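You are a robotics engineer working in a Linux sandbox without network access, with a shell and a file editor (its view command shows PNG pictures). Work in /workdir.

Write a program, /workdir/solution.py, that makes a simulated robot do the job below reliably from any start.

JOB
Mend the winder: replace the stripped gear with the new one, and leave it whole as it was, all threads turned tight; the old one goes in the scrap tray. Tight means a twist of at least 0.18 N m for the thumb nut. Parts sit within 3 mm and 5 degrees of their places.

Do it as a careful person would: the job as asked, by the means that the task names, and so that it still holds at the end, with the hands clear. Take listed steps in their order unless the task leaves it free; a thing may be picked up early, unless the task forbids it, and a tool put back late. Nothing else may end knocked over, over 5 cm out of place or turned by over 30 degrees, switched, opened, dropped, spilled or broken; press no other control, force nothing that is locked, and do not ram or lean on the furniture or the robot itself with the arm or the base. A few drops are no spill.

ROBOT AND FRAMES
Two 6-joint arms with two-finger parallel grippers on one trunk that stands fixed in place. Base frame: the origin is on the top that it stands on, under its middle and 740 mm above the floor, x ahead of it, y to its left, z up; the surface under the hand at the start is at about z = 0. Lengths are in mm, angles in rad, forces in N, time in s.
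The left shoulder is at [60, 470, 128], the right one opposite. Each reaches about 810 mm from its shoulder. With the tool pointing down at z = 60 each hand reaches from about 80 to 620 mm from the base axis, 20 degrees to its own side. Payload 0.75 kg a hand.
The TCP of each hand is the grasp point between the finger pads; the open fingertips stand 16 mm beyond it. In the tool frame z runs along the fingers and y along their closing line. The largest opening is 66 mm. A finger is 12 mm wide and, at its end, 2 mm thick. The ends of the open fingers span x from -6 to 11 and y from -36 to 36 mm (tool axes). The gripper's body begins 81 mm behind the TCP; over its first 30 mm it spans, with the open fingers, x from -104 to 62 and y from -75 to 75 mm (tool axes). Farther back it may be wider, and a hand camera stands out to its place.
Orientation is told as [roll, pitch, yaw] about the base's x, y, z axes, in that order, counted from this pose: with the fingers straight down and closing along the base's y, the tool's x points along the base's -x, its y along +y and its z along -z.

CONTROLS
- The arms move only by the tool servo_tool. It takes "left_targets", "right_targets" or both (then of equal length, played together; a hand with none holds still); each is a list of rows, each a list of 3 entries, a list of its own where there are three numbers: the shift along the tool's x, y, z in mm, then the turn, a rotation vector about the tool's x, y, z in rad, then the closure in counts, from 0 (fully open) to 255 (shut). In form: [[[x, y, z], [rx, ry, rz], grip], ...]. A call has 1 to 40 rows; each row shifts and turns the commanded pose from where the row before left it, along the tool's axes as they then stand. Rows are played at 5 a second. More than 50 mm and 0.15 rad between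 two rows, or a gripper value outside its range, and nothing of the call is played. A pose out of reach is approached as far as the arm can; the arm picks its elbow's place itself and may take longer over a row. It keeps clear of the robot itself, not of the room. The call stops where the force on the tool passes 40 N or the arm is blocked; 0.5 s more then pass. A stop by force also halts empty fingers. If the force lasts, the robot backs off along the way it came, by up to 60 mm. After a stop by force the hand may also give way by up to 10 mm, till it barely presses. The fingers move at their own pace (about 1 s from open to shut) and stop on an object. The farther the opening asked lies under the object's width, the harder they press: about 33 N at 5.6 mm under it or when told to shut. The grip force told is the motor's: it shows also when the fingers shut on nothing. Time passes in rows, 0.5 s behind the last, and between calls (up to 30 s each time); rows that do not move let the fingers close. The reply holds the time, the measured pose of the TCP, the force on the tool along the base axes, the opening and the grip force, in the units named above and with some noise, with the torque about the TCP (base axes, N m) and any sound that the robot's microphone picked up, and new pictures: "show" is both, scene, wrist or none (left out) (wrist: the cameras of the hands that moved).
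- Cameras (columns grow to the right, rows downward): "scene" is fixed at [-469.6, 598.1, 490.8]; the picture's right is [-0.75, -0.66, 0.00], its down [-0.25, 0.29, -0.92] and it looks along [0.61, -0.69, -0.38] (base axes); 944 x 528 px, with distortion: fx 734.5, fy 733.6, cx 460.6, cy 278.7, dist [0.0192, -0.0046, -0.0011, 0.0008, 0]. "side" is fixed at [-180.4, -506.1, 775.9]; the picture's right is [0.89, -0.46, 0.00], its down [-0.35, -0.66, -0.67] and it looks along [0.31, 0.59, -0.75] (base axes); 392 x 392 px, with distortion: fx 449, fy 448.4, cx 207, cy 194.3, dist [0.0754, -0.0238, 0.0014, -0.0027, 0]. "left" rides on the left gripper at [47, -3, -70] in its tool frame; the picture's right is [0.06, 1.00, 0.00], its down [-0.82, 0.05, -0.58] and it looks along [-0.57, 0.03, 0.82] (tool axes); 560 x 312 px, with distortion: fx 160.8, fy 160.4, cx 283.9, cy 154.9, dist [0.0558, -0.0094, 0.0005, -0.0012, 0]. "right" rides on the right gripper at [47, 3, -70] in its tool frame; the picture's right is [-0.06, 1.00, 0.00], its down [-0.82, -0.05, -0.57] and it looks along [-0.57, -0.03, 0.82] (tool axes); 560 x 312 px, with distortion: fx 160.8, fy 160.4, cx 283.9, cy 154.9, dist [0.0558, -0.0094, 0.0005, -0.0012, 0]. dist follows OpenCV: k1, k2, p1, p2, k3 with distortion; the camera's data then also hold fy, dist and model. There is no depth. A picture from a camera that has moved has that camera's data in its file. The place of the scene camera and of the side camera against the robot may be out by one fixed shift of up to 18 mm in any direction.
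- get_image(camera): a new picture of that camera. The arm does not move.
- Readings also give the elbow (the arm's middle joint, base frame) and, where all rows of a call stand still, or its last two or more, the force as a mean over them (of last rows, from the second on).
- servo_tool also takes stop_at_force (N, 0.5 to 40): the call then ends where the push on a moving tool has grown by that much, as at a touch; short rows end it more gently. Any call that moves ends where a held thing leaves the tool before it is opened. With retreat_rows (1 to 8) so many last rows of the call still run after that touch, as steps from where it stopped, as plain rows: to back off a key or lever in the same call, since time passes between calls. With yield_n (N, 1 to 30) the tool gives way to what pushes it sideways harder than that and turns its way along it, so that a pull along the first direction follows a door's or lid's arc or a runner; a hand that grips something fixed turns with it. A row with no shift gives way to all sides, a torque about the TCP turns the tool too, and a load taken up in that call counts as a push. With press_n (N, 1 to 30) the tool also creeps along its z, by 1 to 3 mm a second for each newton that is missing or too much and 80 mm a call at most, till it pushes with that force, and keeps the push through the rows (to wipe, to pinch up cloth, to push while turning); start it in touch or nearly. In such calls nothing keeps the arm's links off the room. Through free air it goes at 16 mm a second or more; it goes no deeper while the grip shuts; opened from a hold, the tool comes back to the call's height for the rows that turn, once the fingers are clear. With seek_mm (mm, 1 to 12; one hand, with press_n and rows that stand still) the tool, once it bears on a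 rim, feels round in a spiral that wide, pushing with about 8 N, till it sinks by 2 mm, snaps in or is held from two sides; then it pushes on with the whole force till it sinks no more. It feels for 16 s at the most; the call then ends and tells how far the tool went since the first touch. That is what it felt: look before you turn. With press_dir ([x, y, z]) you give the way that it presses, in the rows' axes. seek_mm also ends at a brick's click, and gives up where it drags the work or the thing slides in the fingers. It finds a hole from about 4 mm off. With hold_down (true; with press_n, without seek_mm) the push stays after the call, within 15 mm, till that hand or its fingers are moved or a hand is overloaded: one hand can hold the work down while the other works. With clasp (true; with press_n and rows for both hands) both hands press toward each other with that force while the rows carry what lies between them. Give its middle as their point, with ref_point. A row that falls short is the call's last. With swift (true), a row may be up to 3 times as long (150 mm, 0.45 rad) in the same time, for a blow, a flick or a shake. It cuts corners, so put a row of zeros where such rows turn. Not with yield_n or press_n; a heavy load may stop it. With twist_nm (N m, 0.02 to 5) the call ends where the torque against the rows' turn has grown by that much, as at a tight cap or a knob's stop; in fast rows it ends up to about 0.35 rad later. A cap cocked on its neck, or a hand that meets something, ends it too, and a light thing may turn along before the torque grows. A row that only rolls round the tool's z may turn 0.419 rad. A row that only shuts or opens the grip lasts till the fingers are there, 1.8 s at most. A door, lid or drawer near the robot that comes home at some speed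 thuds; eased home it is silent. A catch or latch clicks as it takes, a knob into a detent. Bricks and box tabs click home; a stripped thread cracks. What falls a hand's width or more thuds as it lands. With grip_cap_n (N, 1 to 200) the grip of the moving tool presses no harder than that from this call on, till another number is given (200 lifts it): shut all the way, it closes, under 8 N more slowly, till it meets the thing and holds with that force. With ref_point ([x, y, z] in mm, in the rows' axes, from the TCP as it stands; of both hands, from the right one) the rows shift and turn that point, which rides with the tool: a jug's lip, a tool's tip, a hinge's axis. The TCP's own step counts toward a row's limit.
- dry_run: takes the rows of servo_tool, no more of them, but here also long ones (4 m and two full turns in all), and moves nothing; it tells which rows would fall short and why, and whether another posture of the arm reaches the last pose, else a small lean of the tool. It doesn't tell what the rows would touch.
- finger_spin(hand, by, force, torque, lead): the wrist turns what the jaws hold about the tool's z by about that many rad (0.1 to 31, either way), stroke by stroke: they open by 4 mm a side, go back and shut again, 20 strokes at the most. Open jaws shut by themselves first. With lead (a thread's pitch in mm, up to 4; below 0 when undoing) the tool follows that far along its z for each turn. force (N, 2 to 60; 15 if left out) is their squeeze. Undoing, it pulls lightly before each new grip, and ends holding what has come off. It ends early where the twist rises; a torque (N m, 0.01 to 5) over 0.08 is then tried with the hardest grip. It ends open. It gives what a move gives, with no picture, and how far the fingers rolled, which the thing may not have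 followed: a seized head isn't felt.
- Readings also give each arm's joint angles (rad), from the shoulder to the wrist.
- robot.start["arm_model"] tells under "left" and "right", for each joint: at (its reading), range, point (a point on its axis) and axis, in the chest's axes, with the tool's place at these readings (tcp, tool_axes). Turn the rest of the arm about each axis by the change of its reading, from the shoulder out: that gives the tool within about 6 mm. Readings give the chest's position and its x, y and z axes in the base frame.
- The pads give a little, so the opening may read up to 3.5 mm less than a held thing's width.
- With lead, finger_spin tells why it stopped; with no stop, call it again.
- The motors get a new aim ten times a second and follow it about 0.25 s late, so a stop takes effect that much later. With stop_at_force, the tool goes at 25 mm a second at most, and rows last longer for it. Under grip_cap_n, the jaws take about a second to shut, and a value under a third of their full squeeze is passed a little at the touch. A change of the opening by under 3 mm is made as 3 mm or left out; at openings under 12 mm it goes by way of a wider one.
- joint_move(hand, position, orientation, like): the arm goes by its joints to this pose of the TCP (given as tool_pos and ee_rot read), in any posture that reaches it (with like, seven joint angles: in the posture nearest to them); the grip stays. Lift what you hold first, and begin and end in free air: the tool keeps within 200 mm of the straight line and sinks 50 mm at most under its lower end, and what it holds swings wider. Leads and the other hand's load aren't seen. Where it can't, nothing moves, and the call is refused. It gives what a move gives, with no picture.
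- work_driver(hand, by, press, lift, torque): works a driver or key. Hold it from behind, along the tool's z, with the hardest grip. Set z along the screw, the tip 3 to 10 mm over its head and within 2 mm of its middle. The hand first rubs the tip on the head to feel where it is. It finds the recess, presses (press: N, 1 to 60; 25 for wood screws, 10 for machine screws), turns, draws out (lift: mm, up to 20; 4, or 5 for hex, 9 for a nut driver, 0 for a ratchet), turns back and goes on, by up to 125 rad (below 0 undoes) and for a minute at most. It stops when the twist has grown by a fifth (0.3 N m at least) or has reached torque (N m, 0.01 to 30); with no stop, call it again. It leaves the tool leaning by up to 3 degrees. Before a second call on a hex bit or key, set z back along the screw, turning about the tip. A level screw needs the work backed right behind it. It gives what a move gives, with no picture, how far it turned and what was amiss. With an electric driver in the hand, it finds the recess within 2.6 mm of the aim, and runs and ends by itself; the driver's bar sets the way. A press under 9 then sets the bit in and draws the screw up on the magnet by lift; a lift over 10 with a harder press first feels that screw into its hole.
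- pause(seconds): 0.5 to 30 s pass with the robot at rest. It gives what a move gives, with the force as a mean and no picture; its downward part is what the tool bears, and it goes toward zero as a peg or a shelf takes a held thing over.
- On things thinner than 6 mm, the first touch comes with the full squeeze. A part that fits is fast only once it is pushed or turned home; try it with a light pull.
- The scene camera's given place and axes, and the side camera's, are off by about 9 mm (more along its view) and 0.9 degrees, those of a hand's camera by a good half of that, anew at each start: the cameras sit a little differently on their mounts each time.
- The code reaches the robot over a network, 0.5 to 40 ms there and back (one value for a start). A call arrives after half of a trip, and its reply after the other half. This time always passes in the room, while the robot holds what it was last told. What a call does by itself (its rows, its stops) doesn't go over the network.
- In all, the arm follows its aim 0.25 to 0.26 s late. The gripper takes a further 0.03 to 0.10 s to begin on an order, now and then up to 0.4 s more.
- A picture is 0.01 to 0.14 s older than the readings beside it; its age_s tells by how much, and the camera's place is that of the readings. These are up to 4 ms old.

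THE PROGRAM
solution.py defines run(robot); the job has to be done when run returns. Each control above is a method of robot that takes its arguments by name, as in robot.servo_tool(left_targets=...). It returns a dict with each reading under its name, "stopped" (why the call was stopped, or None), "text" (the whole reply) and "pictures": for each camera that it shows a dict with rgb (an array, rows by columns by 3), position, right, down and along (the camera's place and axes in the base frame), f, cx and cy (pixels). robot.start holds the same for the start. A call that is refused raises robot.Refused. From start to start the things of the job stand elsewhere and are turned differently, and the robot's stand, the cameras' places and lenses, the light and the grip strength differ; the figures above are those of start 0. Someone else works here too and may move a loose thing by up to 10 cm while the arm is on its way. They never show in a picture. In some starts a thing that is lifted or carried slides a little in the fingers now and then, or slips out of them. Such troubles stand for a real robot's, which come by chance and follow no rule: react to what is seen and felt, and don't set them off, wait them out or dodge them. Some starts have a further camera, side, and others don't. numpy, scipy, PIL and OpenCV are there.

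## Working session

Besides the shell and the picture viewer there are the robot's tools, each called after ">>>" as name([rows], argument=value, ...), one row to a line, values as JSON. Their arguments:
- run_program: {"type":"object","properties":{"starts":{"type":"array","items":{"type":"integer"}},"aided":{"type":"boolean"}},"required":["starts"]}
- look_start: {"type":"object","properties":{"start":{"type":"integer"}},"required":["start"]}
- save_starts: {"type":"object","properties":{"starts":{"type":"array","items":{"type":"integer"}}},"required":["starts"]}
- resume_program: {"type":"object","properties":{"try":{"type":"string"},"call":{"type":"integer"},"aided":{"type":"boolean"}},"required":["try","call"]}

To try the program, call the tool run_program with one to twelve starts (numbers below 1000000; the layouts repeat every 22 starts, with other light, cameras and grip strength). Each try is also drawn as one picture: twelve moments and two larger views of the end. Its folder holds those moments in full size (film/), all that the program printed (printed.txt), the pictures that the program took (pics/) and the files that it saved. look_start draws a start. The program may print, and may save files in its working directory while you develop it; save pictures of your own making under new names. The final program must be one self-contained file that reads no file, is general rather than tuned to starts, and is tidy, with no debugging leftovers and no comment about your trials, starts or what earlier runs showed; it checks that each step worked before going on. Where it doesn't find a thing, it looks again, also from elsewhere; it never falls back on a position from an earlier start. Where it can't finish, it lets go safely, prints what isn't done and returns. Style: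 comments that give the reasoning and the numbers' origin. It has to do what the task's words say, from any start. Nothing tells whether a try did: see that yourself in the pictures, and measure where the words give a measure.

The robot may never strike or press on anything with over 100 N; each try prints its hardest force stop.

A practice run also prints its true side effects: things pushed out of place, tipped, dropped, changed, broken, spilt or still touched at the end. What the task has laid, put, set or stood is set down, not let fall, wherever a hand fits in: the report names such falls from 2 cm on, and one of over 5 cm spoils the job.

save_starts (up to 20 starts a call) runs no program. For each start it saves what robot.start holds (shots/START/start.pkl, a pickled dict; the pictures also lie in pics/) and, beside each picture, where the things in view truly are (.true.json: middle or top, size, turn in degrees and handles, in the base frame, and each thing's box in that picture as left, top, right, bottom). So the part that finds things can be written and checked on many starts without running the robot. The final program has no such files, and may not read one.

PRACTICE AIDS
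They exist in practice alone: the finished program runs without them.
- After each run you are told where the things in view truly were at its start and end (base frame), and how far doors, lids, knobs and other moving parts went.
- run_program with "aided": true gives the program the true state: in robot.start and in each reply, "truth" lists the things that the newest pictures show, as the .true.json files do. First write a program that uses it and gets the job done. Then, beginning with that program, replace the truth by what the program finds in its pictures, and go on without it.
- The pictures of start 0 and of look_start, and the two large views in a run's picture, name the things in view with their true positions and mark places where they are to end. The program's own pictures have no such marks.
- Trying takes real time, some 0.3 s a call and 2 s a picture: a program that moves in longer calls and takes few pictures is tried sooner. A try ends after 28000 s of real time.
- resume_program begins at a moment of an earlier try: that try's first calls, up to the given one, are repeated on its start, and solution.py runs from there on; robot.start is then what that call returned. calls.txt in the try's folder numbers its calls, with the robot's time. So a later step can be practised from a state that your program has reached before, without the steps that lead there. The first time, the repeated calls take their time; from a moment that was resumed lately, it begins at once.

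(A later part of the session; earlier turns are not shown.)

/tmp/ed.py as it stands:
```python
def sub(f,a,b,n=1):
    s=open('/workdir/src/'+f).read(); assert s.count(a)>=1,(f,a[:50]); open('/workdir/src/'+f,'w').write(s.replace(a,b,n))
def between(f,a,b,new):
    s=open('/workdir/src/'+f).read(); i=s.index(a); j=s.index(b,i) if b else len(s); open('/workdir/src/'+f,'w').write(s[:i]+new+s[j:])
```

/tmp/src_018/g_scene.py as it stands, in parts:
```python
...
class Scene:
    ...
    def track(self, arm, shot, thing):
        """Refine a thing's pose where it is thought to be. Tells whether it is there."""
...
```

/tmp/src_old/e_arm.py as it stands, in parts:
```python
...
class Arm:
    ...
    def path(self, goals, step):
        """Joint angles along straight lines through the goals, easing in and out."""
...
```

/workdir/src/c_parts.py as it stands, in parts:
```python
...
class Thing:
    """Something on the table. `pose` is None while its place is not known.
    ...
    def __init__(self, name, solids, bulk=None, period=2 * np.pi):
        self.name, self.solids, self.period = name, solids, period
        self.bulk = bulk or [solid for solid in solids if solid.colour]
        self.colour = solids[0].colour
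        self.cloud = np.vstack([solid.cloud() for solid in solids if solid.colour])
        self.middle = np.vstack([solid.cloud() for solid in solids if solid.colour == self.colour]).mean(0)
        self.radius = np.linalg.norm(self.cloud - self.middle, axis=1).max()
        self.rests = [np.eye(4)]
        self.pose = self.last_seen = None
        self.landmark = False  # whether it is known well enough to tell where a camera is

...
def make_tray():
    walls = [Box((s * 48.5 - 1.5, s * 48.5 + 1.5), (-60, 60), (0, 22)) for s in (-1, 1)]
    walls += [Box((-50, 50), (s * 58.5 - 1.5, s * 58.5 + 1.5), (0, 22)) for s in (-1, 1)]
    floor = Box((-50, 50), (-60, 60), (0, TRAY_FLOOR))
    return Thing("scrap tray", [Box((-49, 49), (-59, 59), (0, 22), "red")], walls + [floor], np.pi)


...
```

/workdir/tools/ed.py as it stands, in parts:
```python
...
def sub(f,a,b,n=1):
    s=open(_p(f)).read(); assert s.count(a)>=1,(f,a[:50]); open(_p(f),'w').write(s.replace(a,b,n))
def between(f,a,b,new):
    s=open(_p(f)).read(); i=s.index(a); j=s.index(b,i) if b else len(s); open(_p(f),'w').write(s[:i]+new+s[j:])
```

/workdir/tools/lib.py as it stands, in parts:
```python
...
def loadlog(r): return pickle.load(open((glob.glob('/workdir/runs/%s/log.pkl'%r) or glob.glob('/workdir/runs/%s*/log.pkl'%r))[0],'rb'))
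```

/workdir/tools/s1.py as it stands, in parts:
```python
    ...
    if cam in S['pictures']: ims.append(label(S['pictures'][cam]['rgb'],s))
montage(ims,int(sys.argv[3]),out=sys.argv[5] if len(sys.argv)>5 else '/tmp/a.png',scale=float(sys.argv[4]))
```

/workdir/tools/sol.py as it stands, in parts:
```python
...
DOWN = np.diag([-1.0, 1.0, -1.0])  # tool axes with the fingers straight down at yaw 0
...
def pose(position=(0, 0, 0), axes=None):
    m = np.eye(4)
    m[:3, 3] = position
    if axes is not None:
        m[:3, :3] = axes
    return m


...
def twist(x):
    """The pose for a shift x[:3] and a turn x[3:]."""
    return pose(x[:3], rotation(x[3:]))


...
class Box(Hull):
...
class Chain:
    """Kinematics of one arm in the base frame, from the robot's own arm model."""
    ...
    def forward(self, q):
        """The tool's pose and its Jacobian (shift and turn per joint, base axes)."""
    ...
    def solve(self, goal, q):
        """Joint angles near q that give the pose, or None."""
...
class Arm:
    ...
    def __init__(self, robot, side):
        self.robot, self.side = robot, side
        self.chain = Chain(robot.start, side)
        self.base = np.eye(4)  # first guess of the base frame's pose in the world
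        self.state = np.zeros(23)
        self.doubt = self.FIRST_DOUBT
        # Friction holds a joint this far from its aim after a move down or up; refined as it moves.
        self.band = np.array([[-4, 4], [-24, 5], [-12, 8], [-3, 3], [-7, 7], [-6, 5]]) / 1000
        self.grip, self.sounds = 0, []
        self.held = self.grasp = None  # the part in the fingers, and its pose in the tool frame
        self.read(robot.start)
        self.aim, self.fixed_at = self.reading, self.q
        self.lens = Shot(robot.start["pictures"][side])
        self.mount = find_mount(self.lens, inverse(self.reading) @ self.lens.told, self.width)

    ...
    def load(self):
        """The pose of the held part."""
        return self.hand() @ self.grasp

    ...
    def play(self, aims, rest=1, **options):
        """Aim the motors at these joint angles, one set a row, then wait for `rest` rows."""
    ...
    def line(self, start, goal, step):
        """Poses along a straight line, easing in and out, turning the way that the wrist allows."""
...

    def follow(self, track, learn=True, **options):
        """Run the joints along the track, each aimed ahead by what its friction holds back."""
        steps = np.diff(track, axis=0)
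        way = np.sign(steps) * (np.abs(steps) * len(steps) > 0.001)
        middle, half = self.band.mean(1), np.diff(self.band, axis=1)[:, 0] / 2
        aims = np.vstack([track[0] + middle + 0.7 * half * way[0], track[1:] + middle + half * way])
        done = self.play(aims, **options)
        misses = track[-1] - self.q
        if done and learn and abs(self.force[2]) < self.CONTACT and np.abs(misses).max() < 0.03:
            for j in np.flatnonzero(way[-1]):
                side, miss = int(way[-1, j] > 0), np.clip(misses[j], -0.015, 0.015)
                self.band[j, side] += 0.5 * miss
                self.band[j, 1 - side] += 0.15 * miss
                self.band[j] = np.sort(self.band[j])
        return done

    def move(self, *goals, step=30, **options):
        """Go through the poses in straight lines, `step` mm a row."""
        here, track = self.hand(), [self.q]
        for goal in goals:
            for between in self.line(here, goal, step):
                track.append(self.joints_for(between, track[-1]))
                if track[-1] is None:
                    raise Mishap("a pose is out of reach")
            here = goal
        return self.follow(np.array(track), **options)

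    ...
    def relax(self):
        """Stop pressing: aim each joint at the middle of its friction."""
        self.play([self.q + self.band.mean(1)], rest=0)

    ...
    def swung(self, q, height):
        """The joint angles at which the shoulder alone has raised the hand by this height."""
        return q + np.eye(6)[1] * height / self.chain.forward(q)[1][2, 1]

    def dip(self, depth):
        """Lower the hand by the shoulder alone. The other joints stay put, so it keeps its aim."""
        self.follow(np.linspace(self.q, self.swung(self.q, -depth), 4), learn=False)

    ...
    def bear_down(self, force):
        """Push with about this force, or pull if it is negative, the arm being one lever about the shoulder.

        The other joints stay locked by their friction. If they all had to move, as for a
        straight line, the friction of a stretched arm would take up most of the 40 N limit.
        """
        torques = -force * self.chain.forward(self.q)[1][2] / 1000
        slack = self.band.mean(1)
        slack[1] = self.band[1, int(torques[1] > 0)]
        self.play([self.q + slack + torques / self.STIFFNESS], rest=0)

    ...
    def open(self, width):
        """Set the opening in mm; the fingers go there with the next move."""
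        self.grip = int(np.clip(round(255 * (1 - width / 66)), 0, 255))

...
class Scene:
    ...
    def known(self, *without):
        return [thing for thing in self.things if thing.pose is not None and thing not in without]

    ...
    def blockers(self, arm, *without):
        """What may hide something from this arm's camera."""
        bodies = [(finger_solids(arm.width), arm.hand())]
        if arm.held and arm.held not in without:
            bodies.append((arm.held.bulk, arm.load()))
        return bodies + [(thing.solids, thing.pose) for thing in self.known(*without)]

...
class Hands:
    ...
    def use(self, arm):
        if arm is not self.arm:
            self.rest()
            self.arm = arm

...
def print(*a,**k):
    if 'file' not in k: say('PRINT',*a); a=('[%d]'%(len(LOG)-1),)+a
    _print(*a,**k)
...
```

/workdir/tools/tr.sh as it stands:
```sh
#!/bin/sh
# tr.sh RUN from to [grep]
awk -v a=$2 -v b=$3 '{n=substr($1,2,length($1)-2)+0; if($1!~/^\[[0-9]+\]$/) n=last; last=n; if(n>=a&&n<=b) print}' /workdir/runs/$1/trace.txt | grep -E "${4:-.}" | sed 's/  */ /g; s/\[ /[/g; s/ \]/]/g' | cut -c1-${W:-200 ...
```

```bash
cd /workdir; ls runs | tail -30; ls tools; cat tools/lib.py tools/rebuild.py tools/ed.py; for r in runs/022*; do echo $r; grep -E "move [0-9] miss" $r/trace.txt | awk '{s=$0; sub(/.*miss \[/,"",s); sub(/\].*/,"",s); n=split(s,a," "); if (a[3]<-8) print substr($0,1,150)}'; done
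```

```text
019_start13
019_start5
020_start0
020_start10
020_start13
020_start5
021_start1
021_start11
021_start12
021_start14
021_start16
021_start2
021_start3
021_start4
021_start6
021_start7
021_start8
021_start9
022_start1
022_start10
022_start13
022_start15
022_start17
022_start18
022_start19
022_start20
022_start25
022_start28
022_start29
022_start4
an1.py
an2.py
an3.py
build.sh
bundle.py
cal1.py
cal2.py
cal3.py
cal4.py
cal5.py
cal6.py
cal7.py
dev.py
ed.py
exp_head.py
f1.py
fitm.py
g1.py
geo.py
hue.py
k1.py
k2.py
kin.py
lay.py
lib.py
m1.py
mnt.py
mnt2.py
mnt3.py
mont.py
r1.py
rebuild.py
refit.py
replay.py
s1.py
show.py
sol.py
stiff.py
t.py
t2.py
tr.sh
v1.py
v2.py
v3.py
x_head.py
zoom.py
import sys,glob,pickle,numpy as np
exec(''.join(open(f).read() for f in sorted(glob.glob('/workdir/src/*.py'))))
np.set_printoptions(precision=2, suppress=True, linewidth=200)
def loadlog(r): return pickle.load(open((glob.glob('/workdir/runs/%s/log.pkl'%r) or glob.glob('/workdir/runs/%s*/log.pkl'%r))[0],'rb'))
# state of a run at a call, for offline planning checks
from show import *
class Fake:
    def __init__(s,st): s.start=dict(st,pictures={c:unpack(p) for c,p in st['pictures'].items()})
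def state(run,i):
    L=loadlog(run); sc=Scene(); T={t.name:t for t in sc.things}; rb=Fake(L[0]['out'])
    n=[x for e in L[:i+1] for x in e.get('notes',[]) if 'camera' in x][-1]
    sc.base=n['base']
    for k,p in n['poses'].items(): T[k].pose=T[k].last_seen=p; T[k].landmark=k in n['marks']
    arms=[Arm(rb,s) for s in('left','right')]
    for a in arms:
        a.base=sc.base; a.read([e['out'] for e in L[:i+1] if 'left_tool_pos' in e['out']][-1])
    return L,sc,arms
def _p(f): return '/workdir/src/'+f+('' if f.endswith('.py') else '.py')
def sub(f,a,b,n=1):
    s=open(_p(f)).read(); assert s.count(a)>=1,(f,a[:50]); open(_p(f),'w').write(s.replace(a,b,n))
def between(f,a,b,new):
    s=open(_p(f)).read(); i=s.index(a); j=s.index(b,i) if b else len(s); open(_p(f),'w').write(s[:i]+new+s[j:])
runs/022_start1
[18] move 3 miss [  0.3   2.3 -17.1] hand [115.7 -59.3  68.6] yaw -0.00 w 31.0 F [ 15.6 -20.5   6.6] Tz 0.00 load [112.4 -57.6   0.9]
[21] move 1 miss [ 0.9  1.1 -8.6] hand [116.2 -61.2  77.3] yaw -0.32 w 31.0 F [ 19.9 -25.4   1.9] Tz 0.03 load [113.4 -59.4   9.5]
[169] move 1 miss [-0.3 -1.2 -8.5] hand [-152.5 -139.4   90.7] yaw 0.14 w 38.2 F [-1.   1.  -8.2] Tz 0.00
[170] move 1 miss [-0.5  0.2 -9.3] hand [-150.3 -139.6   79.3] yaw -0.12 w 38.2 F [  2.  -23.4   0. ] Tz 0.05
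runs/022_start10
runs/022_start13
[10] move 1 miss [-1.5  0.3 -8.3] hand [-13.2  -2.1 191.7] yaw 0.79 w 65.9 F [ 3.5 22.6  6. ] Tz -0.03
[141] move 1 miss [-236.4   -4.1  -33.5] hand [-75.4 460.5 286.5] yaw -0.31 w 37.8 F [-0.2 -0.1 -1.4] Tz -0.04
runs/022_start15
[18] move 4 miss [ -0.    0.7 -12.3] hand [ -19.9 -189.7   74.1] yaw -0.00 w 31.0 F [ 3.  -8.4  1.3] Tz 0.01 load [ -22.1 -188.3    5.8]
[129] move 1 miss [-0.7  1.4 -8.3] hand [-159.2 -136.9   37. ] yaw -0.41 w 19.8 F [ 0.2  1.3 -9.2] Tz -0.02 load [-161.2 -135.7    7.1]
runs/022_start17
[11] move 1 miss [ -0.4   1.3 -13.9] hand [ -50.1 -128.6  186.1] yaw -1.11 w 66.0 F [ 7.2 27.3  8.7] Tz 0.02
runs/022_start18
[5] move 1 miss [ 0.3  0.8 -8.5] hand [-20.6  10.7 241.5] yaw -0.01 w 66.0 F [ 0.2 -5.1  5.9] Tz 0.06
runs/022_start19
[28] move 1 miss [ 0.4  0.1 -8.4] hand [118.6 -57.9 115.9] yaw -1.26 w 51.8 F [-1.   1.7 -8.7] Tz 0.03
runs/022_start20
runs/022_start25
runs/022_start28
[132] move 1 miss [ 1.3  0.7 -9.4] hand [ -38.9 -221.5   37.7] yaw 0.04 w 37.8 F [ 1.7 -4.1  4.1] Tz 0.08
runs/022_start29
[13] move 1 miss [  1.5   1.7 -12.3] hand [ -78.  -180.4  187.7] yaw 0.10 w 65.9 F [ 6.  17.6  2.6] Tz 0.02
runs/022_start4
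[12] move 1 miss [-0.1 -0.3 -8.2] hand [  53.5 -278.9   75. ] yaw -0.11 w 38.1 F [ 6.3 10.   2.9] Tz 0.04
[31] move 1 miss [ -1.   -1.1 -10.3] hand [ -35.4 -194.1   73. ] yaw -0.01 w 37.6 F [ 0.1 -2.4 -8.3] Tz -0.01
[144] move 1 miss [-0.8  2.7 -9.3] hand [ -34.9 -188.1   34.3] yaw 0.26 w 20.7 F [ 0.7  1.2 -9.2] Tz 0.00 load [ -37.6 -188.4    6.3]
```

```bash
cd /workdir/tools; cat > band.py <<'E'
from lib import *
import os
rows=[]
for r in sorted(glob.glob('/workdir/runs/02[12]_*')):
    L=pickle.load(open(r+'/log.pkl','rb')); st=L[0]['out']
    for side in('left','right'):
        ch=Chain(st,side)
        def rd(o):
            m=pose(o[side+'_tool_pos'],Rotation.from_euler('xyz',o[side+'_ee_rot']).as_matrix()@DOWN)
            j=np.array(o[side+'_joint angles'])[Chain.JOINTS]; q=ch.solve(m,j); return m,(j if q is None else q)
        aim,q=rd(st); ok=False
        for i,e in enumerate(L[1:],1):
            o=e['out']; a=e['args']
            if side+'_tool_pos' not in o: continue
            m,q1=rd(o)
            if e['name']=='joint_move' and a['hand']==side: aim=m; ok=True
            elif e['name']=='servo_tool' and side+'_targets' in a:
                T=a[side+'_targets']; aims=[aim]
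                for s,t,g in T: aim=aim@twist(np.r_[s,t]); aims.append(aim)
                if o['stopped'] or 'seek_mm' in a: aim=m; ok=False
                elif ok and len(T)>=3:
                    qs=[q1]
                    for x in aims[::-1][:6]:
                        y=ch.solve(x,qs[-1]); qs.append(qs[-1] if y is None else y)
                    qa=qs[1]; k=2 if np.abs(qs[2]-qa).max()>1e-5 else 3
                    last=qa-qs[k]; J=ch.forward(q1)[1]
                    rows.append(np.r_[len(set([r]))*hash(r+side)%100000,i,qa-q1,last,q1-q,J[2,1],J[2,2],o[side+'_ft_force'][2],q1,len(T)])
            q=q1
R=np.array(rows); np.save('/tmp/band.npy',R); print(R.shape)
E
python3 band.py; python3 - <<'E'
import numpy as np, matplotlib; matplotlib.use('Agg'); import matplotlib.pyplot as P
R=np.load('/tmp/band.npy'); e=R[:,2:8]*1e3; last=R[:,8:14]*1e3; mv=R[:,14:20]*1e3; l1=R[:,20]; l2=R[:,21]; fz=R[:,22]
f,A=P.subplots(2,3,figsize=(18,10))
for j,a in enumerate(A.flat):
    for s,c in((1,'r'),(-1,'b')):
        k=(s*last[:,j]>1)&(s*mv[:,j]>10)&(abs(fz)<13)
        a.plot(abs(l2 if j==2 else l1)[k],e[k,j],c+'.',ms=3)
    a.set_title(str(j)); a.set_ylim(-60,30); a.grid()
P.savefig('/tmp/a.png',dpi=75)
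E
```

```text
(2742, 30)Traceback (most recent call last):
  File "<stdin>", line 1, in <module>
ModuleNotFoundError: No module named 'matplotlib'
```

```bash
cd /workdir/tools; cat > plot.py <<'E'
import numpy as np,cv2
def panel(series,xl,yl,title,w=520,h=380):
    im=np.full((h,w,3),255,np.uint8)
    X=lambda x:((np.asarray(x)-xl[0])/(xl[1]-xl[0])*(w-40)+35); Y=lambda y:(h-20-(np.asarray(y)-yl[0])/(yl[1]-yl[0])*(h-40))
    for t in np.linspace(*xl,7): cv2.line(im,(int(X(t)),20),(int(X(t)),h-20),(225,)*3); cv2.putText(im,'%.3g'%t,(int(X(t))-12,h-5),0,.38,(0,0,0))
    for t in np.linspace(*yl,7): cv2.line(im,(35,int(Y(t))),(w-5,int(Y(t))),(225,)*3); cv2.putText(im,'%.3g'%t,(0,int(Y(t))+4),0,.38,(0,0,0))
    for x,y,c in series:
        for a,b in zip(X(x),Y(y)):
            if abs(a)<1e4 and abs(b)<1e4: cv2.circle(im,(int(a),int(b)),1,c,-1)
    cv2.putText(im,title,(40,14),0,.5,(0,0,0)); return im
def save(ps,cols):
    while len(ps)%cols: ps.append(ps[0]*0+255)
    cv2.imwrite('/tmp/a.png',np.vstack([np.hstack(ps[i:i+cols]) for i in range(0,len(ps),cols)]))
E
python3 - <<'E'
from plot import *
R=np.load('/tmp/band.npy'); e=R[:,2:8]*1e3; last=R[:,8:14]*1e3; mv=R[:,14:20]*1e3; l1=R[:,20]; l2=R[:,21]; fz=R[:,22]
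ps=[]
for j in range(6):
    S=[]
    for s,c in((1,(0,0,255)),(-1,(255,0,0))):
        k=(s*last[:,j]>1)&(s*mv[:,j]>10)&(abs(fz)<13)
        S.append((abs(l2 if j==2 else l1)[k],e[k,j],c))
    ps.append(panel(S,(0,600),(-60,30),str(j)))
save(ps,3)
E
```

```text
(no output)
```

View /tmp/a.png

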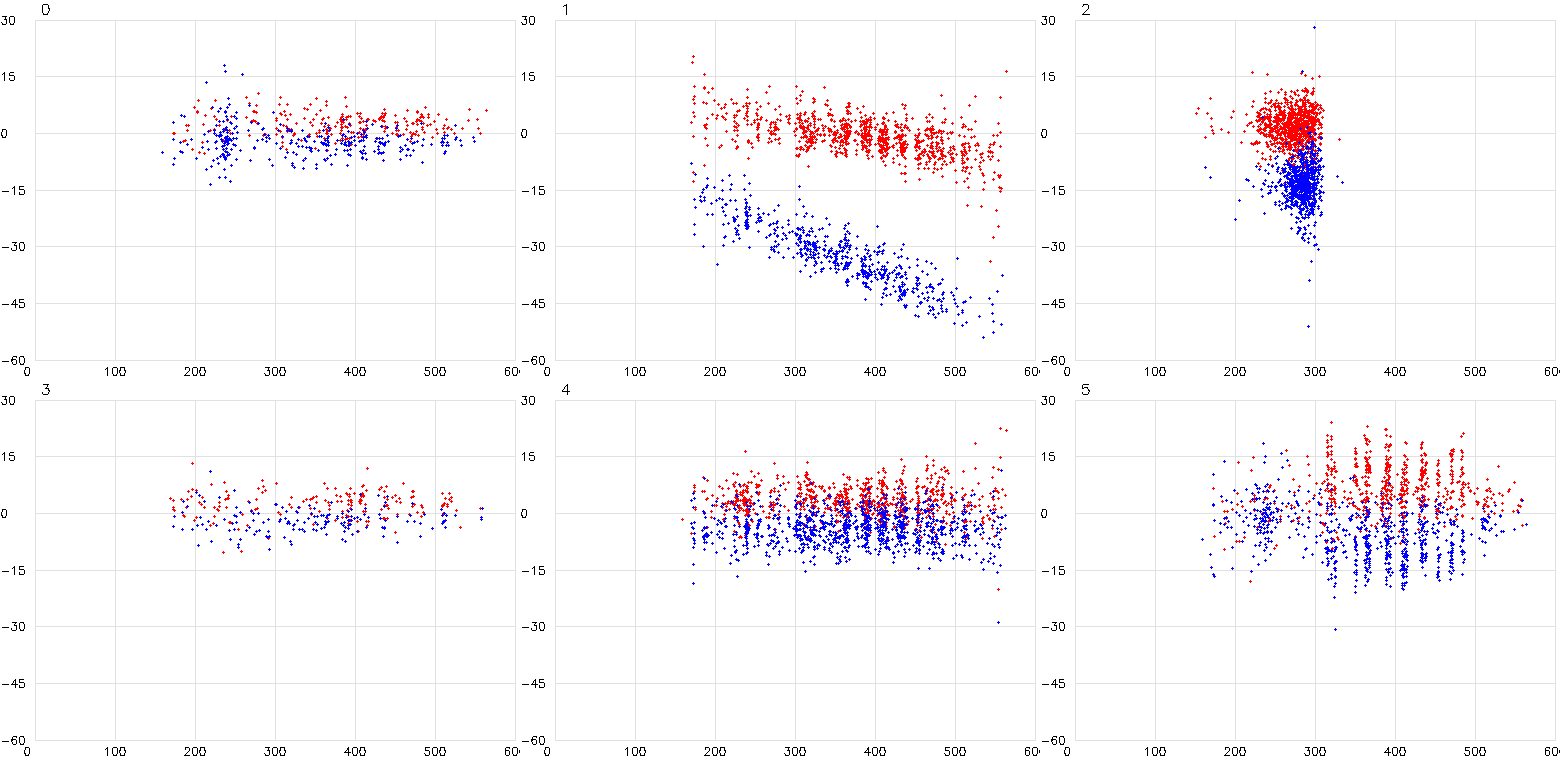

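```bash
cd /workdir/tools; python3 - <<'E'
from plot import *
np.set_printoptions(precision=3,suppress=True)
R=np.load('/tmp/band.npy'); e=R[:,2:8]*1e3; last=R[:,8:14]*1e3; mv=R[:,14:20]*1e3; l1=abs(R[:,20]); l2=abs(R[:,21]); fz=R[:,22]
ps=[]
for j in range(6):
    S=[]
    for s,c in((1,(0,0,255)),(-1,(255,0,0))):
        k=(s*last[:,j]>1)&(s*mv[:,j]>10)&(abs(fz)<13)
        X=np.c_[np.ones(len(R)),(l2 if j==2 else l1)-(285 if j==2 else 400)][k]; y=e[k,j]
        b=np.linalg.lstsq(X,y,rcond=None)[0]; r=y-X@b
        ids=R[k,0]; r2=r-np.array([r[ids==i].mean() for i in ids])
        print(j,s,k.sum(),b,'sd',r.std().round(1),'within arm',r2.std().round(1))
        S.append((abs(last[k,j]),r2,c))
    ps.append(panel(S,(0,90),(-21,21),str(j)))
save(ps,3)
E
W=220 ./tr.sh 022_start1 14 22
```

```text
0 1 247 [2.369 0.   ] sd 2.9 within arm 2.5
0 -1 325 [5.553 0.206] sd 107.8 within arm 96.5
1 1 998 [-1.368 -0.03 ] sd 4.2 within arm 3.9
1 -1 601 [-36.311  -0.085] sd 3.9 within arm 3.3
2 1 1004 [1.828 0.   ] sd 4.6 within arm 4.1
2 -1 783 [-13.539   0.002] sd 5.6 within arm 5.1
3 1 181 [2.425 0.002] sd 3.4 within arm 3.0
3 -1 162 [-1.857  0.001] sd 3.2 within arm 2.8
4 1 812 [ 3.384 -0.   ] sd 4.1 within arm 3.9
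4 -1 1047 [-4.184 -0.002] sd 4.3 within arm 4.0
5 1 648 [6.852 0.008] sd 6.2 within arm 5.9
5 -1 714 [-6.722 -0.022] sd 6.4 within arm 5.8
[14] move 1 miss [0.4 -0.7 -1.1] hand [2.4 -45.7 144.9] yaw 0.00 w 52.0 F [0.4 -3.3 6.1] Tz 0.03
[14] fix l True 0.84/614 hand [2.4 -45.8 144.6] yaw 0.00 moved [0. -0.1 -0.3] 0.1deg
[14] settle 0.7 hand [2.4 -45.8 144.6] yaw 0.00 w 52.0 F [0.4 -3.3 6.1] Tz 0.03
[15] move 1 miss [0.1 0.4 -0.9] hand [2.1 -44.6 127.1] yaw -0.00 w 52.0 F [1.2 -3.2 5.5] Tz 0.03
[15] fix l True 0.83/571 hand [2.2 -44.7 127.3] yaw -0.00 moved [0. -0.1 0.2] 0.0deg
[15] settle 0.7 hand [2.2 -44.7 127.3] yaw -0.00 w 52.0 F [1.2 -3.2 5.5] Tz 0.03
[16] fingers 0 gf 33.2 hand [2.2 -44.5 126.] yaw -0.00 w 31.0 F [1.8 -2.9 8.5] Tz 0.01
[17] > heard: pop
[17] move 1 miss [-0. 0.2 -4.9] hand [2.1 -44.8 149.1] yaw -0.00 w 31.0 F [-0.6 1.6 -8.9] Tz -0.02 load [-0.5 -44.1 81.2]
[17] fix l True 0.85/397 hand [2.3 -44.6 149.3] yaw -0.00 moved [0.1 0.2 0.2] 0.1deg
[17] grasp yarn cone 0.81 in hand [1.8 -0.4 67.8] lean [0.5 0.6] w 31.0 load [0.1 -44.3 81.5] yaw -0.0 tilt 0.2 | TRUE [0. -44. 122.] yaw 0 tilt 0 z [81.0, 163.0]
[17] spot cover [-146.2 1.9 0.] yaw -0.0 tilt 0.0
[17] spot yarn cone [113.1 -61.3 0.] yaw -0.0 tilt 0.0
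[18] move 3 miss [0.3 2.3 -17.1] hand [115.7 -59.3 68.6] yaw -0.00 w 31.0 F [15.6 -20.5 6.6] Tz 0.00 load [112.4 -57.6 0.9]
[18] PRINT While taking the yarn cone off: the hand does not get to its place.
[19] sync hand [115.7 -59.3 68.6] yaw -0.00 w 31.0 F [-2.3 2.8 7.4] Tz 0.00 load [112.4 -57.6 0.9]
[20] move 1 miss [0.6 -0.4 4.] hand [116.4 -59.7 82.7] yaw -0.00 w 31.0 F [-8.7 11.3 -6.1] Tz 0.02 load [113.1 -58. 14.9]
[20] fix l True 0.91/79 hand [116.3 -59.7 82.5] yaw -0.00 moved [-0. -0. -0.2] 0.0deg
[20] grasp yarn cone 0.80 in hand [1.7 -0.5 67.9] lean [0.5 0.7] w 31.0 load [113.1 -58.1 14.7] yaw 0.2 tilt 1.4 | TRUE [114. -59. 55.] yaw 0 tilt 2 z [13.0, 96.0]
[20] spot cover [-146.2 1.9 0.] yaw -0.0 tilt 0.0
[20] spot yarn cone [113.1 -61.3 0.] yaw -0.0 tilt 0.0
[21] move 1 miss [0.9 1.1 -8.6] hand [116.2 -61.2 77.3] yaw -0.32 w 31.0 F [19.9 -25.4 1.9] Tz 0.03 load [113.4 -59.4 9.5]
[21] fix l True 0.78/34 hand [116.2 -61.1 77.2] yaw -0.32 moved [-0. 0.1 -0.1] 0.0deg
[21] grasp yarn cone 0.82 in hand [1.8 -0.6 67.7] lean [0.5 0.7] w 31.0 load [113.3 -59.3 9.6] yaw -17.9 tilt 0.8 | TRUE [114. -60. 50.] yaw -18 tilt 1 z [8.0, 91.0]
[22] move 1 miss [-0.6 0.3 -3.5] hand [114.7 -62. 69.1] yaw -0.32 w 31.0 F [18.7 -24.2 -0.3] Tz 0.03 load [112. -60.3 1.5]
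```

View /tmp/a.png

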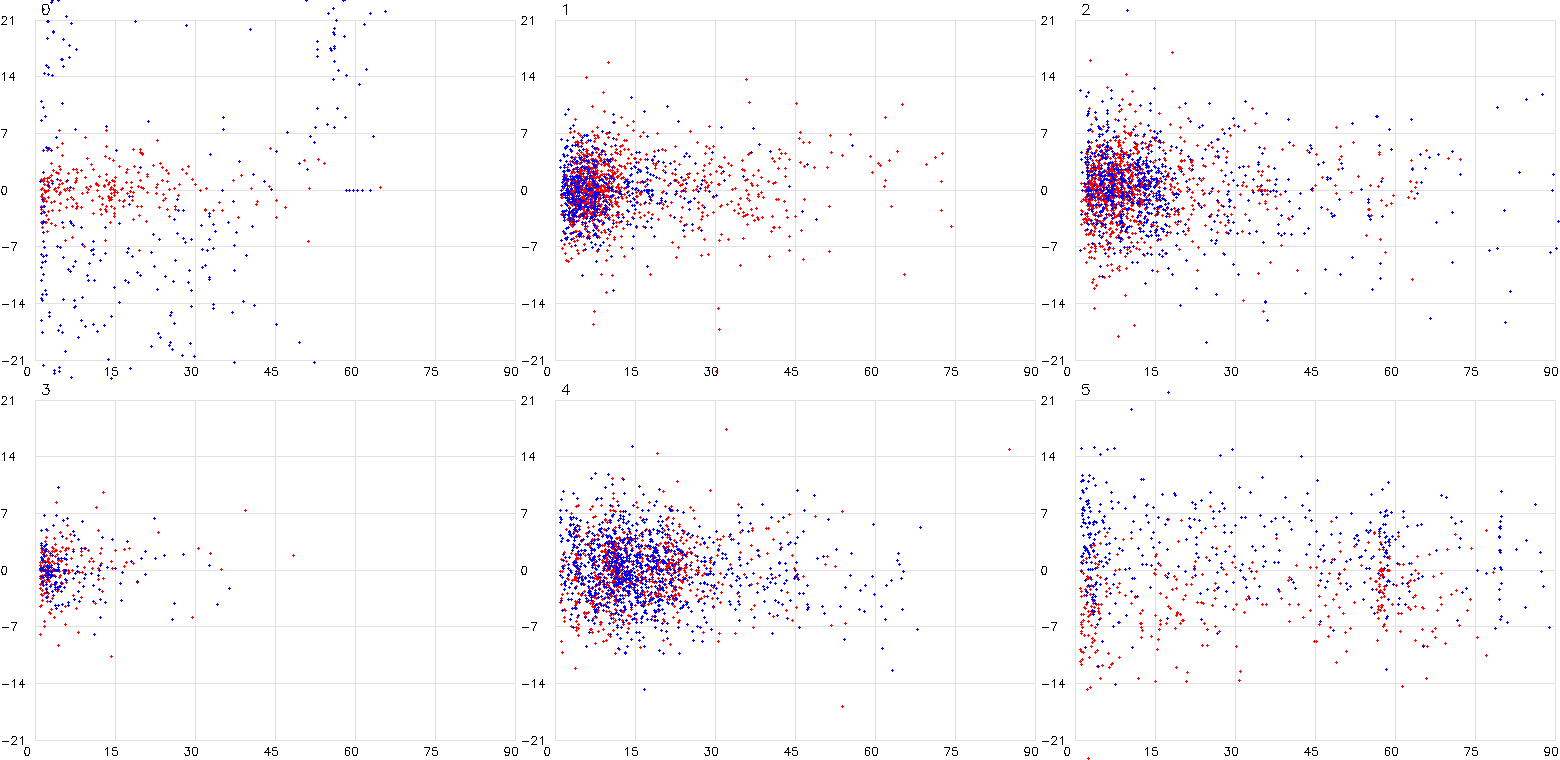

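```bash
cd /workdir/tools; cat > jt.py <<'E'
from lib import *
np.set_printoptions(precision=0,suppress=True)
r,side,lo,hi=sys.argv[1],sys.argv[2],int(sys.argv[3]),int(sys.argv[4])
L=loadlog(r); st=L[0]['out']; ch=Chain(st,side)
def rd(o):
    m=pose(o[side+'_tool_pos'],Rotation.from_euler('xyz',o[side+'_ee_rot']).as_matrix()@DOWN)
    j=np.array(o[side+'_joint angles'])[Chain.JOINTS]; q=ch.solve(m,j); return m,(j if q is None else q)
aim,q=rd(st)
for i,e in enumerate(L[1:hi+1],1):
    o=e['out']; a=e['args']
    if side+'_tool_pos' not in o: continue
    m,q1=rd(o)
    if e['name']=='joint_move' and a['hand']==side: aim=m
    elif e['name']=='servo_tool' and side+'_targets' in a:
        for s,t,g in a[side+'_targets']:
            aim=aim@twist(np.r_[s,t])
            if i>=lo: print('   aim',ch.solve(aim,q1)*1e3,aim[:3,3])
        if o['stopped'] or 'seek_mm' in a: aim=m
    if i>=lo: print(i,'got',q1*1e3,m[:3,3],o['t'],o[side+'_ft_force'])
E
python3 jt.py 022_start1 left 17 22
```

```text
   aim [1064.  394. 1309.   14. 1398. 1133.] [289.  53. 143.]
   aim [1064.  388. 1297.   14. 1410. 1133.] [289.  52. 150.]
   aim [1064.  384. 1279.   14. 1432. 1134.] [289.  53. 157.]
   aim [1064.  381. 1260.   14. 1454. 1134.] [288.  53. 164.]
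   aim [1065.  379. 1240.   14. 1476. 1134.] [288.  53. 171.]
   aim [1065.  378. 1230.   14. 1487. 1134.] [288.  53. 174.]
   aim [1065.  378. 1230.   14. 1487. 1134.] [288.  53. 174.]
17 got [1067.  420. 1251.   14. 1481. 1135.] [286.  54. 148.] 50.6 [-0.6, 1.6, -8.9]
   aim [1064.  392. 1234.   15. 1486. 1133.] [288.  53. 166.]
   aim [1064.  385. 1207.   15. 1515. 1133.] [288.  53. 178.]
   aim [1036.  448. 1152.   15. 1535. 1106.] [304.  51. 164.]
   aim [ 991.  524. 1027.   15. 1585. 1062.] [333.  48. 164.]
   aim [ 950.  615.  871.   17. 1650. 1020.] [361.  44. 164.]
   aim [ 911.  734.  658.   17. 1744.  981.] [389.  40. 164.]
   aim [ 893.  821.  496.   17. 1819.  963.] [404.  38. 164.]
   aim [ 896.  770.  604.   15. 1746.  966.] [401.  38. 161.]
   aim [ 896.  747.  726.   15. 1646.  963.] [402.  38. 137.]
   aim [ 896.  742.  815.   15. 1562.  963.] [402.  38. 113.]
   aim [ 896.  772.  852.   15. 1523.  966.] [401.  38.  85.]
   aim [ 896.  772.  852.   15. 1523.  966.] [401.  38.  85.]
18 got [ 897.  800.  862.   13. 1516.  968.] [400.  40.  67.] 58.5 [15.6, -20.5, 6.6]
19 got [ 897.  800.  862.   13. 1516.  968.] [400.  40.  67.] 59.3 [-2.3, 2.8, 7.4]
   aim [ 894.  769.  843.   14. 1524.  966.] [404.  38.  90.]
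   aim [ 894.  765.  834.   14. 1533.  966.] [404.  37.  95.]
   aim [ 894.  763.  821.   14. 1548.  966.] [404.  38. 100.]
   aim [ 894.  762.  814.   14. 1555.  966.] [404.  38. 103.]
   aim [ 894.  762.  814.   14. 1555.  966.] [404.  38. 103.]
20 got [ 897.  799.  818.   12. 1561.  968.] [401.  40.  81.] 60.8 [-8.7, 11.3, -6.1]
   aim [ 896.  768.  811.   12. 1564.  964.] [402.  38. 100.]
   aim [ 899.  761.  819.   10. 1557.  912.] [402.  37. 102.]
   aim [ 901.  754.  828.    8. 1547.  808.] [401.  37. 103.]
   aim [ 903.  747.  837.    7. 1537.  704.] [401.  36. 104.]
   aim [ 903.  743.  842.    9. 1532.  651.] [400.  35. 105.]
   aim [ 903.  743.  842.    9. 1532.  651.] [400.  35. 105.]
21 got [ 900.  795.  842.    8. 1532.  656.] [401.  38.  76.] 67.2 [19.9, -25.4, 1.9]
   aim [ 901.  757.  837.    8. 1534.  654.] [402.  36.  98.]
   aim [ 905.  742.  876.    6. 1493.  655.] [400.  35.  95.]
   aim [ 905.  742.  876.    6. 1493.  655.] [400.  35.  95.]
22 got [ 904.  795.  870.    7. 1502.  654.] [399.  37.  68.] 68.4 [18.7, -24.2, -0.3]
```

```bash
cd /workdir/tools; python3 - <<'E'
from ed import *
# 6: band by lever
sub('e_arm',"""        # Friction holds a joint this far from its aim after a move down or up; refined as it moves.
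        self.band = np.array([[-4, 4], [-24, 5], [-12, 8], [-3, 3], [-7, 7], [-6, 5]]) / 1000
""","""        # A joint's aim less its angle after a move down or up, 400 mm out; refined as it moves.
        self.band = np.array([[-2.5, 2.5], [-36, -1], [-13.5, 2], [-2, 2.5], [-4.5, 3.5], [-6, 6]]) / 1000
""")
between('e_arm',"    def follow(self","    def move(self",'''    def slack(self, q, way=0):
        """How far ahead of q to aim the joints so that they get there going down (way -1) or up (way 1).

        The shoulder's friction and its sag both grow with the hand's lever.
        """
        band = self.band.copy()
        band[1] -= np.array([85e-6, 30e-6]) * (abs(self.chain.forward(q)[1][2, 1]) - 400)
        return band.mean(1) + way * (band[:, 1] - band[:, 0]) / 2

    def follow(self, track, learn=True, **options):
        """Run the joints along the track, each aimed ahead by what its friction holds back."""
        steps = np.diff(track, axis=0)
        ways = np.sign(steps) * (np.abs(steps) * len(steps) > 0.001)
        done = self.play([q + self.slack(q, way) for q, way in zip(track, np.vstack([0.7 * ways[0], ways]))], **options)
        misses = track[-1] - self.q
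        if done and learn and abs(self.force[2]) < self.CONTACT and np.abs(misses).max() < 0.03:
            for j in np.flatnonzero(ways[-1]):
                side, miss = int(ways[-1, j] > 0), np.clip(misses[j], -0.015, 0.015)
                self.band[j, side] += 0.25 * miss
                self.band[j, 1 - side] += 0.05 * miss
                self.band[j] = np.sort(self.band[j])
        return done

''')
sub('e_arm',"self.play([self.q + self.band.mean(1)], rest=0)","self.play([self.q + self.slack(self.q)], rest=0)")
sub('e_arm',"""        slack = self.band.mean(1)
        slack[1] = self.band[1, int(torques[1] > 0)]
        self.play([self.q + slack + torques / self.STIFFNESS], rest=0)""","""        slack = self.slack(self.q, np.eye(6)[1] * np.sign(torques))
        self.play([self.q + slack + torques / self.STIFFNESS], rest=0)""")
# 3: slow dip
sub('e_arm','''        """Lower the hand by the shoulder alone. The other joints stay put, so it keeps its aim."""
        self.follow(np.linspace(self.q, self.swung(self.q, -depth), 4), learn=False)''','''        """Lower the hand by the shoulder alone, 1 mm a row. The other joints stay put, so it keeps its aim."""
        self.follow(np.linspace(self.q, self.swung(self.q, -depth), int(abs(depth)) + 2), learn=False)''')
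# 1: tray
sub('c_parts',"""        self.name, self.solids, self.period = name, solids, period
""","""        self.name, self.solids, self.period = name, solids, period
        self.opaque = solids  # what hides other things
""")
sub('c_parts',"""    return Thing("scrap tray", [Box((-49, 49), (-59, 59), (0, 22), "red")], walls + [floor], np.pi)""",
"""    tray = Thing("scrap tray", [Box((-49, 49), (-59, 59), (0, 22), "red")], walls + [floor], np.pi)
    tray.opaque = tray.bulk
    return tray""")
sub('g_scene',"return bodies + [(thing.solids, thing.pose) for thing in self.known(*without)]","return bodies + [(thing.opaque, thing.pose) for thing in self.known(*without)]")
E
grep -n "Round(95" ../src/c_parts.py; python3 - <<'E'
import sys; sys.path.insert(0,'/workdir/tools')
from lib import *
L=loadlog('022_start13'); ch=Chain(L[0]['out'],'left'); print(ch.limits, ch.points, ch.tool, ch.at)
E
W=200 ./tr.sh 022_start13 132 146; W=200 ./tr.sh 022_start28 128 150
```

```text
142:        feet += [Round(105, (0, 20), at=(60, y)), Round(95, (20, 250), at=(60, y))]
[[-3.05  3.05]
 [-1.82  1.22]
 [ 0.03  3.11]
 [-3.05  3.05]
 [-1.83  2.2 ]
 [-3.05  3.05]] [[ 60.29 469.98  80.1 ]
 [ 60.29 469.98 128.1 ]
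 [107.57 414.56 425.2 ]
 [236.61 263.71 449.3 ]
 [301.08 188.18 461.4 ]
 [300.28 188.98 356.7 ]] [[ -1.     0.    -0.01 299.68]
 [  0.     1.     0.01 189.78]
 [  0.01   0.01  -1.   261.7 ]
 [  0.     0.     0.     1.  ]] [0.86 0.04 1.41 0.   1.7  0.86]
[132] move 2 miss [91.1 -180.9 106.6] hand [-73.7 459.5 286.6] yaw -0.30 w 37.8 F [-1.1 -2.4 9.] Tz -0.02
[132] PRINT While putting the stripped gear in the tray: the hand does not get to its place.
[133] sync hand [-73.7 459.5 286.4] yaw -0.30 w 37.8 F [0. -1.4 4.9] Tz -0.04
[134] move 1 miss [-0.7 -0.1 -0.9] hand [-74.4 459.5 286.4] yaw -0.30 w 37.8 F [-0.2 -0.3 -7.7] Tz 0.00
[134] fix l True 0.80/59 hand [-74.3 459.5 286.4] yaw -0.30 moved [0.1 0.1 0.] 0.0deg
[135] move 2 miss [89.8 -180.9 106.4] hand [-74.9 459.5 286.4] yaw -0.30 w 37.8 F [-0.3 -2.7 8.9] Tz 0.01
[135] PRINT While putting the stripped gear in the tray: the hand does not get to its place.
[136] sync hand [-74.9 459.5 286.2] yaw -0.31 w 37.8 F [-0.8 -2.2 6.2] Tz -0.05
[137] move 1 miss [-0.3 0.1 -0.4] hand [-75.2 459.6 286.8] yaw -0.31 w 37.8 F [0.3 0.3 -10.2] Tz -0.05
[137] fix l True 0.80/56 hand [-75.1 459.7 286.8] yaw -0.31 moved [0.1 0.1 -0.1] 0.0deg
[138] move 2 miss [89. -180.9 106.8] hand [-75.7 459.5 286.8] yaw -0.31 w 37.8 F [-0.7 -2.6 8.3] Tz 0.07
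[138] PRINT While putting the stripped gear in the tray: the hand does not get to its place.
[139] sync hand [-75.6 459.6 286.6] yaw -0.31 w 37.8 F [0.2 -1.1 5.] Tz -0.05
[140] move 1 miss [-0.1 0.3 -1.2] hand [-75.8 459.9 286.4] yaw -0.31 w 37.8 F [-1.8 -3. -6.7] Tz 0.08
[140] fix l True 0.83/53 hand [-75.7 459.9 286.3] yaw -0.31 moved [0.1 0.1 -0.] 0.0deg
[141] move 1 miss [-236.4 -4.1 -33.5] hand [-75.4 460.5 286.5] yaw -0.31 w 37.8 F [-0.2 -0.1 -1.4] Tz -0.04
[141] PRINT While giving up: the hand does not get to its place.
[141] PRINT Stopped, as it went wrong too often. Not done: putting the stripped gear in the tray; fitting the new gear; fitting the cover; screwing the thumb nut tight; fitting the crank; fitting the 
[141] cpu {'align': 4.9, 'find_mount': 0.8, '__init__': 0.9, 'sync': 0.0, 'choose_route': 13.1, 'move': 1.9, 'find': 1.7, 'fix': 5.4, 'align_thing': 1.6, 'fit': 1.4, 'locate': 2.3, 'choose_viewpoint':
[141] band [[[-0.004, -0.002], [-0.026, 0.003], [-0.009, 0.006], [0.0, 0.006], [-0.005, 0.001], [-0.005, 0.004]], [[-0.001, 0.002], [-0.029, 0.003], [-0.016, 0.001], [-0.001, -0.001], [-0.005, 0.003],
[128] fingers 38 gf 0.0 hand [-1.4 292.9 32.7] yaw 0.35 w 37.8 F [6.2 0. -5.5] Tz -0.06
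[129] move 1 miss [0.6 0.5 1.8] hand [-2. 294. 89.5] yaw 0.36 w 37.8 F [1.4 1.2 -9.2] Tz 0.01
[129] fix l True 0.96/38 hand [-2.3 294.2 89.3] yaw 0.36 moved [-0.3 0.3 -0.3] 0.1deg
[129] track stripped gear True 1.00/47 [-2.6 291.8 3.1] yaw -53.3 tilt 1.2 | TRUE [-3. 291. 15.] yaw -53 tilt 0 z [4.0, 26.0]
[130] fix l True 0.91/38 hand [-2.3 294.3 89.3] yaw 0.36 moved [-0. 0. 0.] 0.0deg
[130] track scrap tray True 0.74/123 [-2.8 292.3 1.1] yaw -0.0 tilt 1.8 | TRUE [-5. 290. 11.] yaw 0 tilt 0 z [0.0, 22.0]
[130] ===== fitting the new gear t=255
[131] move 3 miss [2.5 -1.5 6.1] hand [-37.2 -223.4 90.] yaw 0.04 w 37.8 F [2.7 -10.9 5.1] Tz 0.04
[131] fix l True 0.95/81 hand [-37.1 -224.1 90.] yaw 0.04 moved [0.1 -0.7 0.1] 0.1deg
[131] track new gear True 0.85/169 [-42.1 -222.4 0.5] yaw 2.2 tilt 0.3 | TRUE [-41. -223. 11.] yaw -87 tilt 0 z [0.0, 22.0]
[132] move 1 miss [1.3 0.7 -9.4] hand [-38.9 -221.5 37.7] yaw 0.04 w 37.8 F [1.7 -4.1 4.1] Tz 0.08
[132] fix l True 0.89/45 hand [-39.1 -221.4 37.6] yaw 0.04 moved [-0.3 0.1 -0.] 0.0deg
[132] track new gear True 0.87/148 [-41.5 -222.2 -1.1] yaw 2.4 tilt 0.3 | TRUE [-41. -223. 11.] yaw -87 tilt 0 z [0.0, 22.0]
[136] settle 1.9 hand [-38.7 -219.7 41.6] yaw 0.04 w 37.8 F [2.3 -11.6 -6.] Tz -0.09
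[137] move 1 miss [1.4 0.9 -2.5] hand [-37.9 -221.2 24.9] yaw 0.04 w 37.8 F [1.7 -2.4 5.1] Tz 0.00
[137] fix l True 0.81/35 hand [-38. -221.2 24.9] yaw 0.04 moved [-0.1 0. 0.] 0.0deg
[137] track new gear True 0.86/141 [-41.1 -222.1 -1.1] yaw 2.4 tilt 0.2 | TRUE [-41. -223. 11.] yaw -87 tilt 0 z [0.0, 22.0]
[141] settle 1.2 hand [-39.3 -222.4 28.6] yaw 0.04 w 37.8 F [-3.7 12.2 -5.8] Tz 0.02
[142] fingers 0 gf 32.7 hand [-39.4 -222.6 29.8] yaw 0.04 w 20.7 F [-2.3 4.6 -0.6] Tz 0.03
[143] move 1 miss [0.4 -0.3 3.9] hand [-38.9 -222.9 49.7] yaw 0.05 w 20.7 F [-2.2 3.9 -7.7] Tz 0.01 load [-40.6 -223.2 18.8]
[143] fix l True 0.95/52 hand [-38.8 -223. 49.7] yaw 0.05 moved [0.1 -0.1 0.] 0.0deg
[143] grasp new gear 0.91 in hand [1.7 0.1 31.4] lean [0.3 -0.4] w 20.7 load [-40.8 -223.3 18.4] yaw 2.5 tilt 0.4 | TRUE [-40. -224. 31.] yaw -87 tilt 0 z [20.0, 42.0]
[144] move 4 miss [-1.4 0.8 0.9] hand [-0.9 2.6 118.3] yaw 1.25 w 20.7 F [-0.1 -2.7 7.1] Tz -0.04 load [-1.2 0.6 86.9]
[144] fix l True 0.89/141 hand [-1.3 2.6 118.8] yaw 1.25 moved [-0.4 0. 0.5] 0.1deg
[144] grasp new gear 0.91 in hand [1.6 0.1 31.1] lean [0.8 -0.4] w 20.7 load [-1.6 0.7 87.7] yaw 71.6 tilt 0.4 | TRUE [-1. 1. 98.] yaw -18 tilt 0 z [87.0, 109.0]
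[145] move 1 miss [-0.6 1. 2.2] hand [-0.2 3. 105.3] yaw 1.26 w 20.7 F [0.3 -1.6 5.] Tz -0.01 load [-0.6 1. 74.2]
[145] fix l True 0.91/143 hand [-0.2 3. 105.3] yaw 1.26 moved [-0. 0. -0.] 0.1deg
[145] grasp new gear 0.89 in hand [1.4 0.1 31.5] lean [0.8 -0.5] w 20.7 load [-0.6 1.2 73.8] yaw 72.2 tilt 0.1 | TRUE [0. 1. 84.] yaw -18 tilt 0 z [74.0, 95.0]
[146] settle 0.7 hand [0.5 1.3 105.] yaw 1.26 w 20.7 F [-1.7 4.1 3.4] Tz 0.06 load [0.2 -0.7 73.5]
[147] dip 8.5 hand [0.1 1.4 97.1] yaw 1.26 w 20.7 F [-0.8 -0.3 3.9] Tz 0.00 load [-0.5 -0.1 65.5]
```

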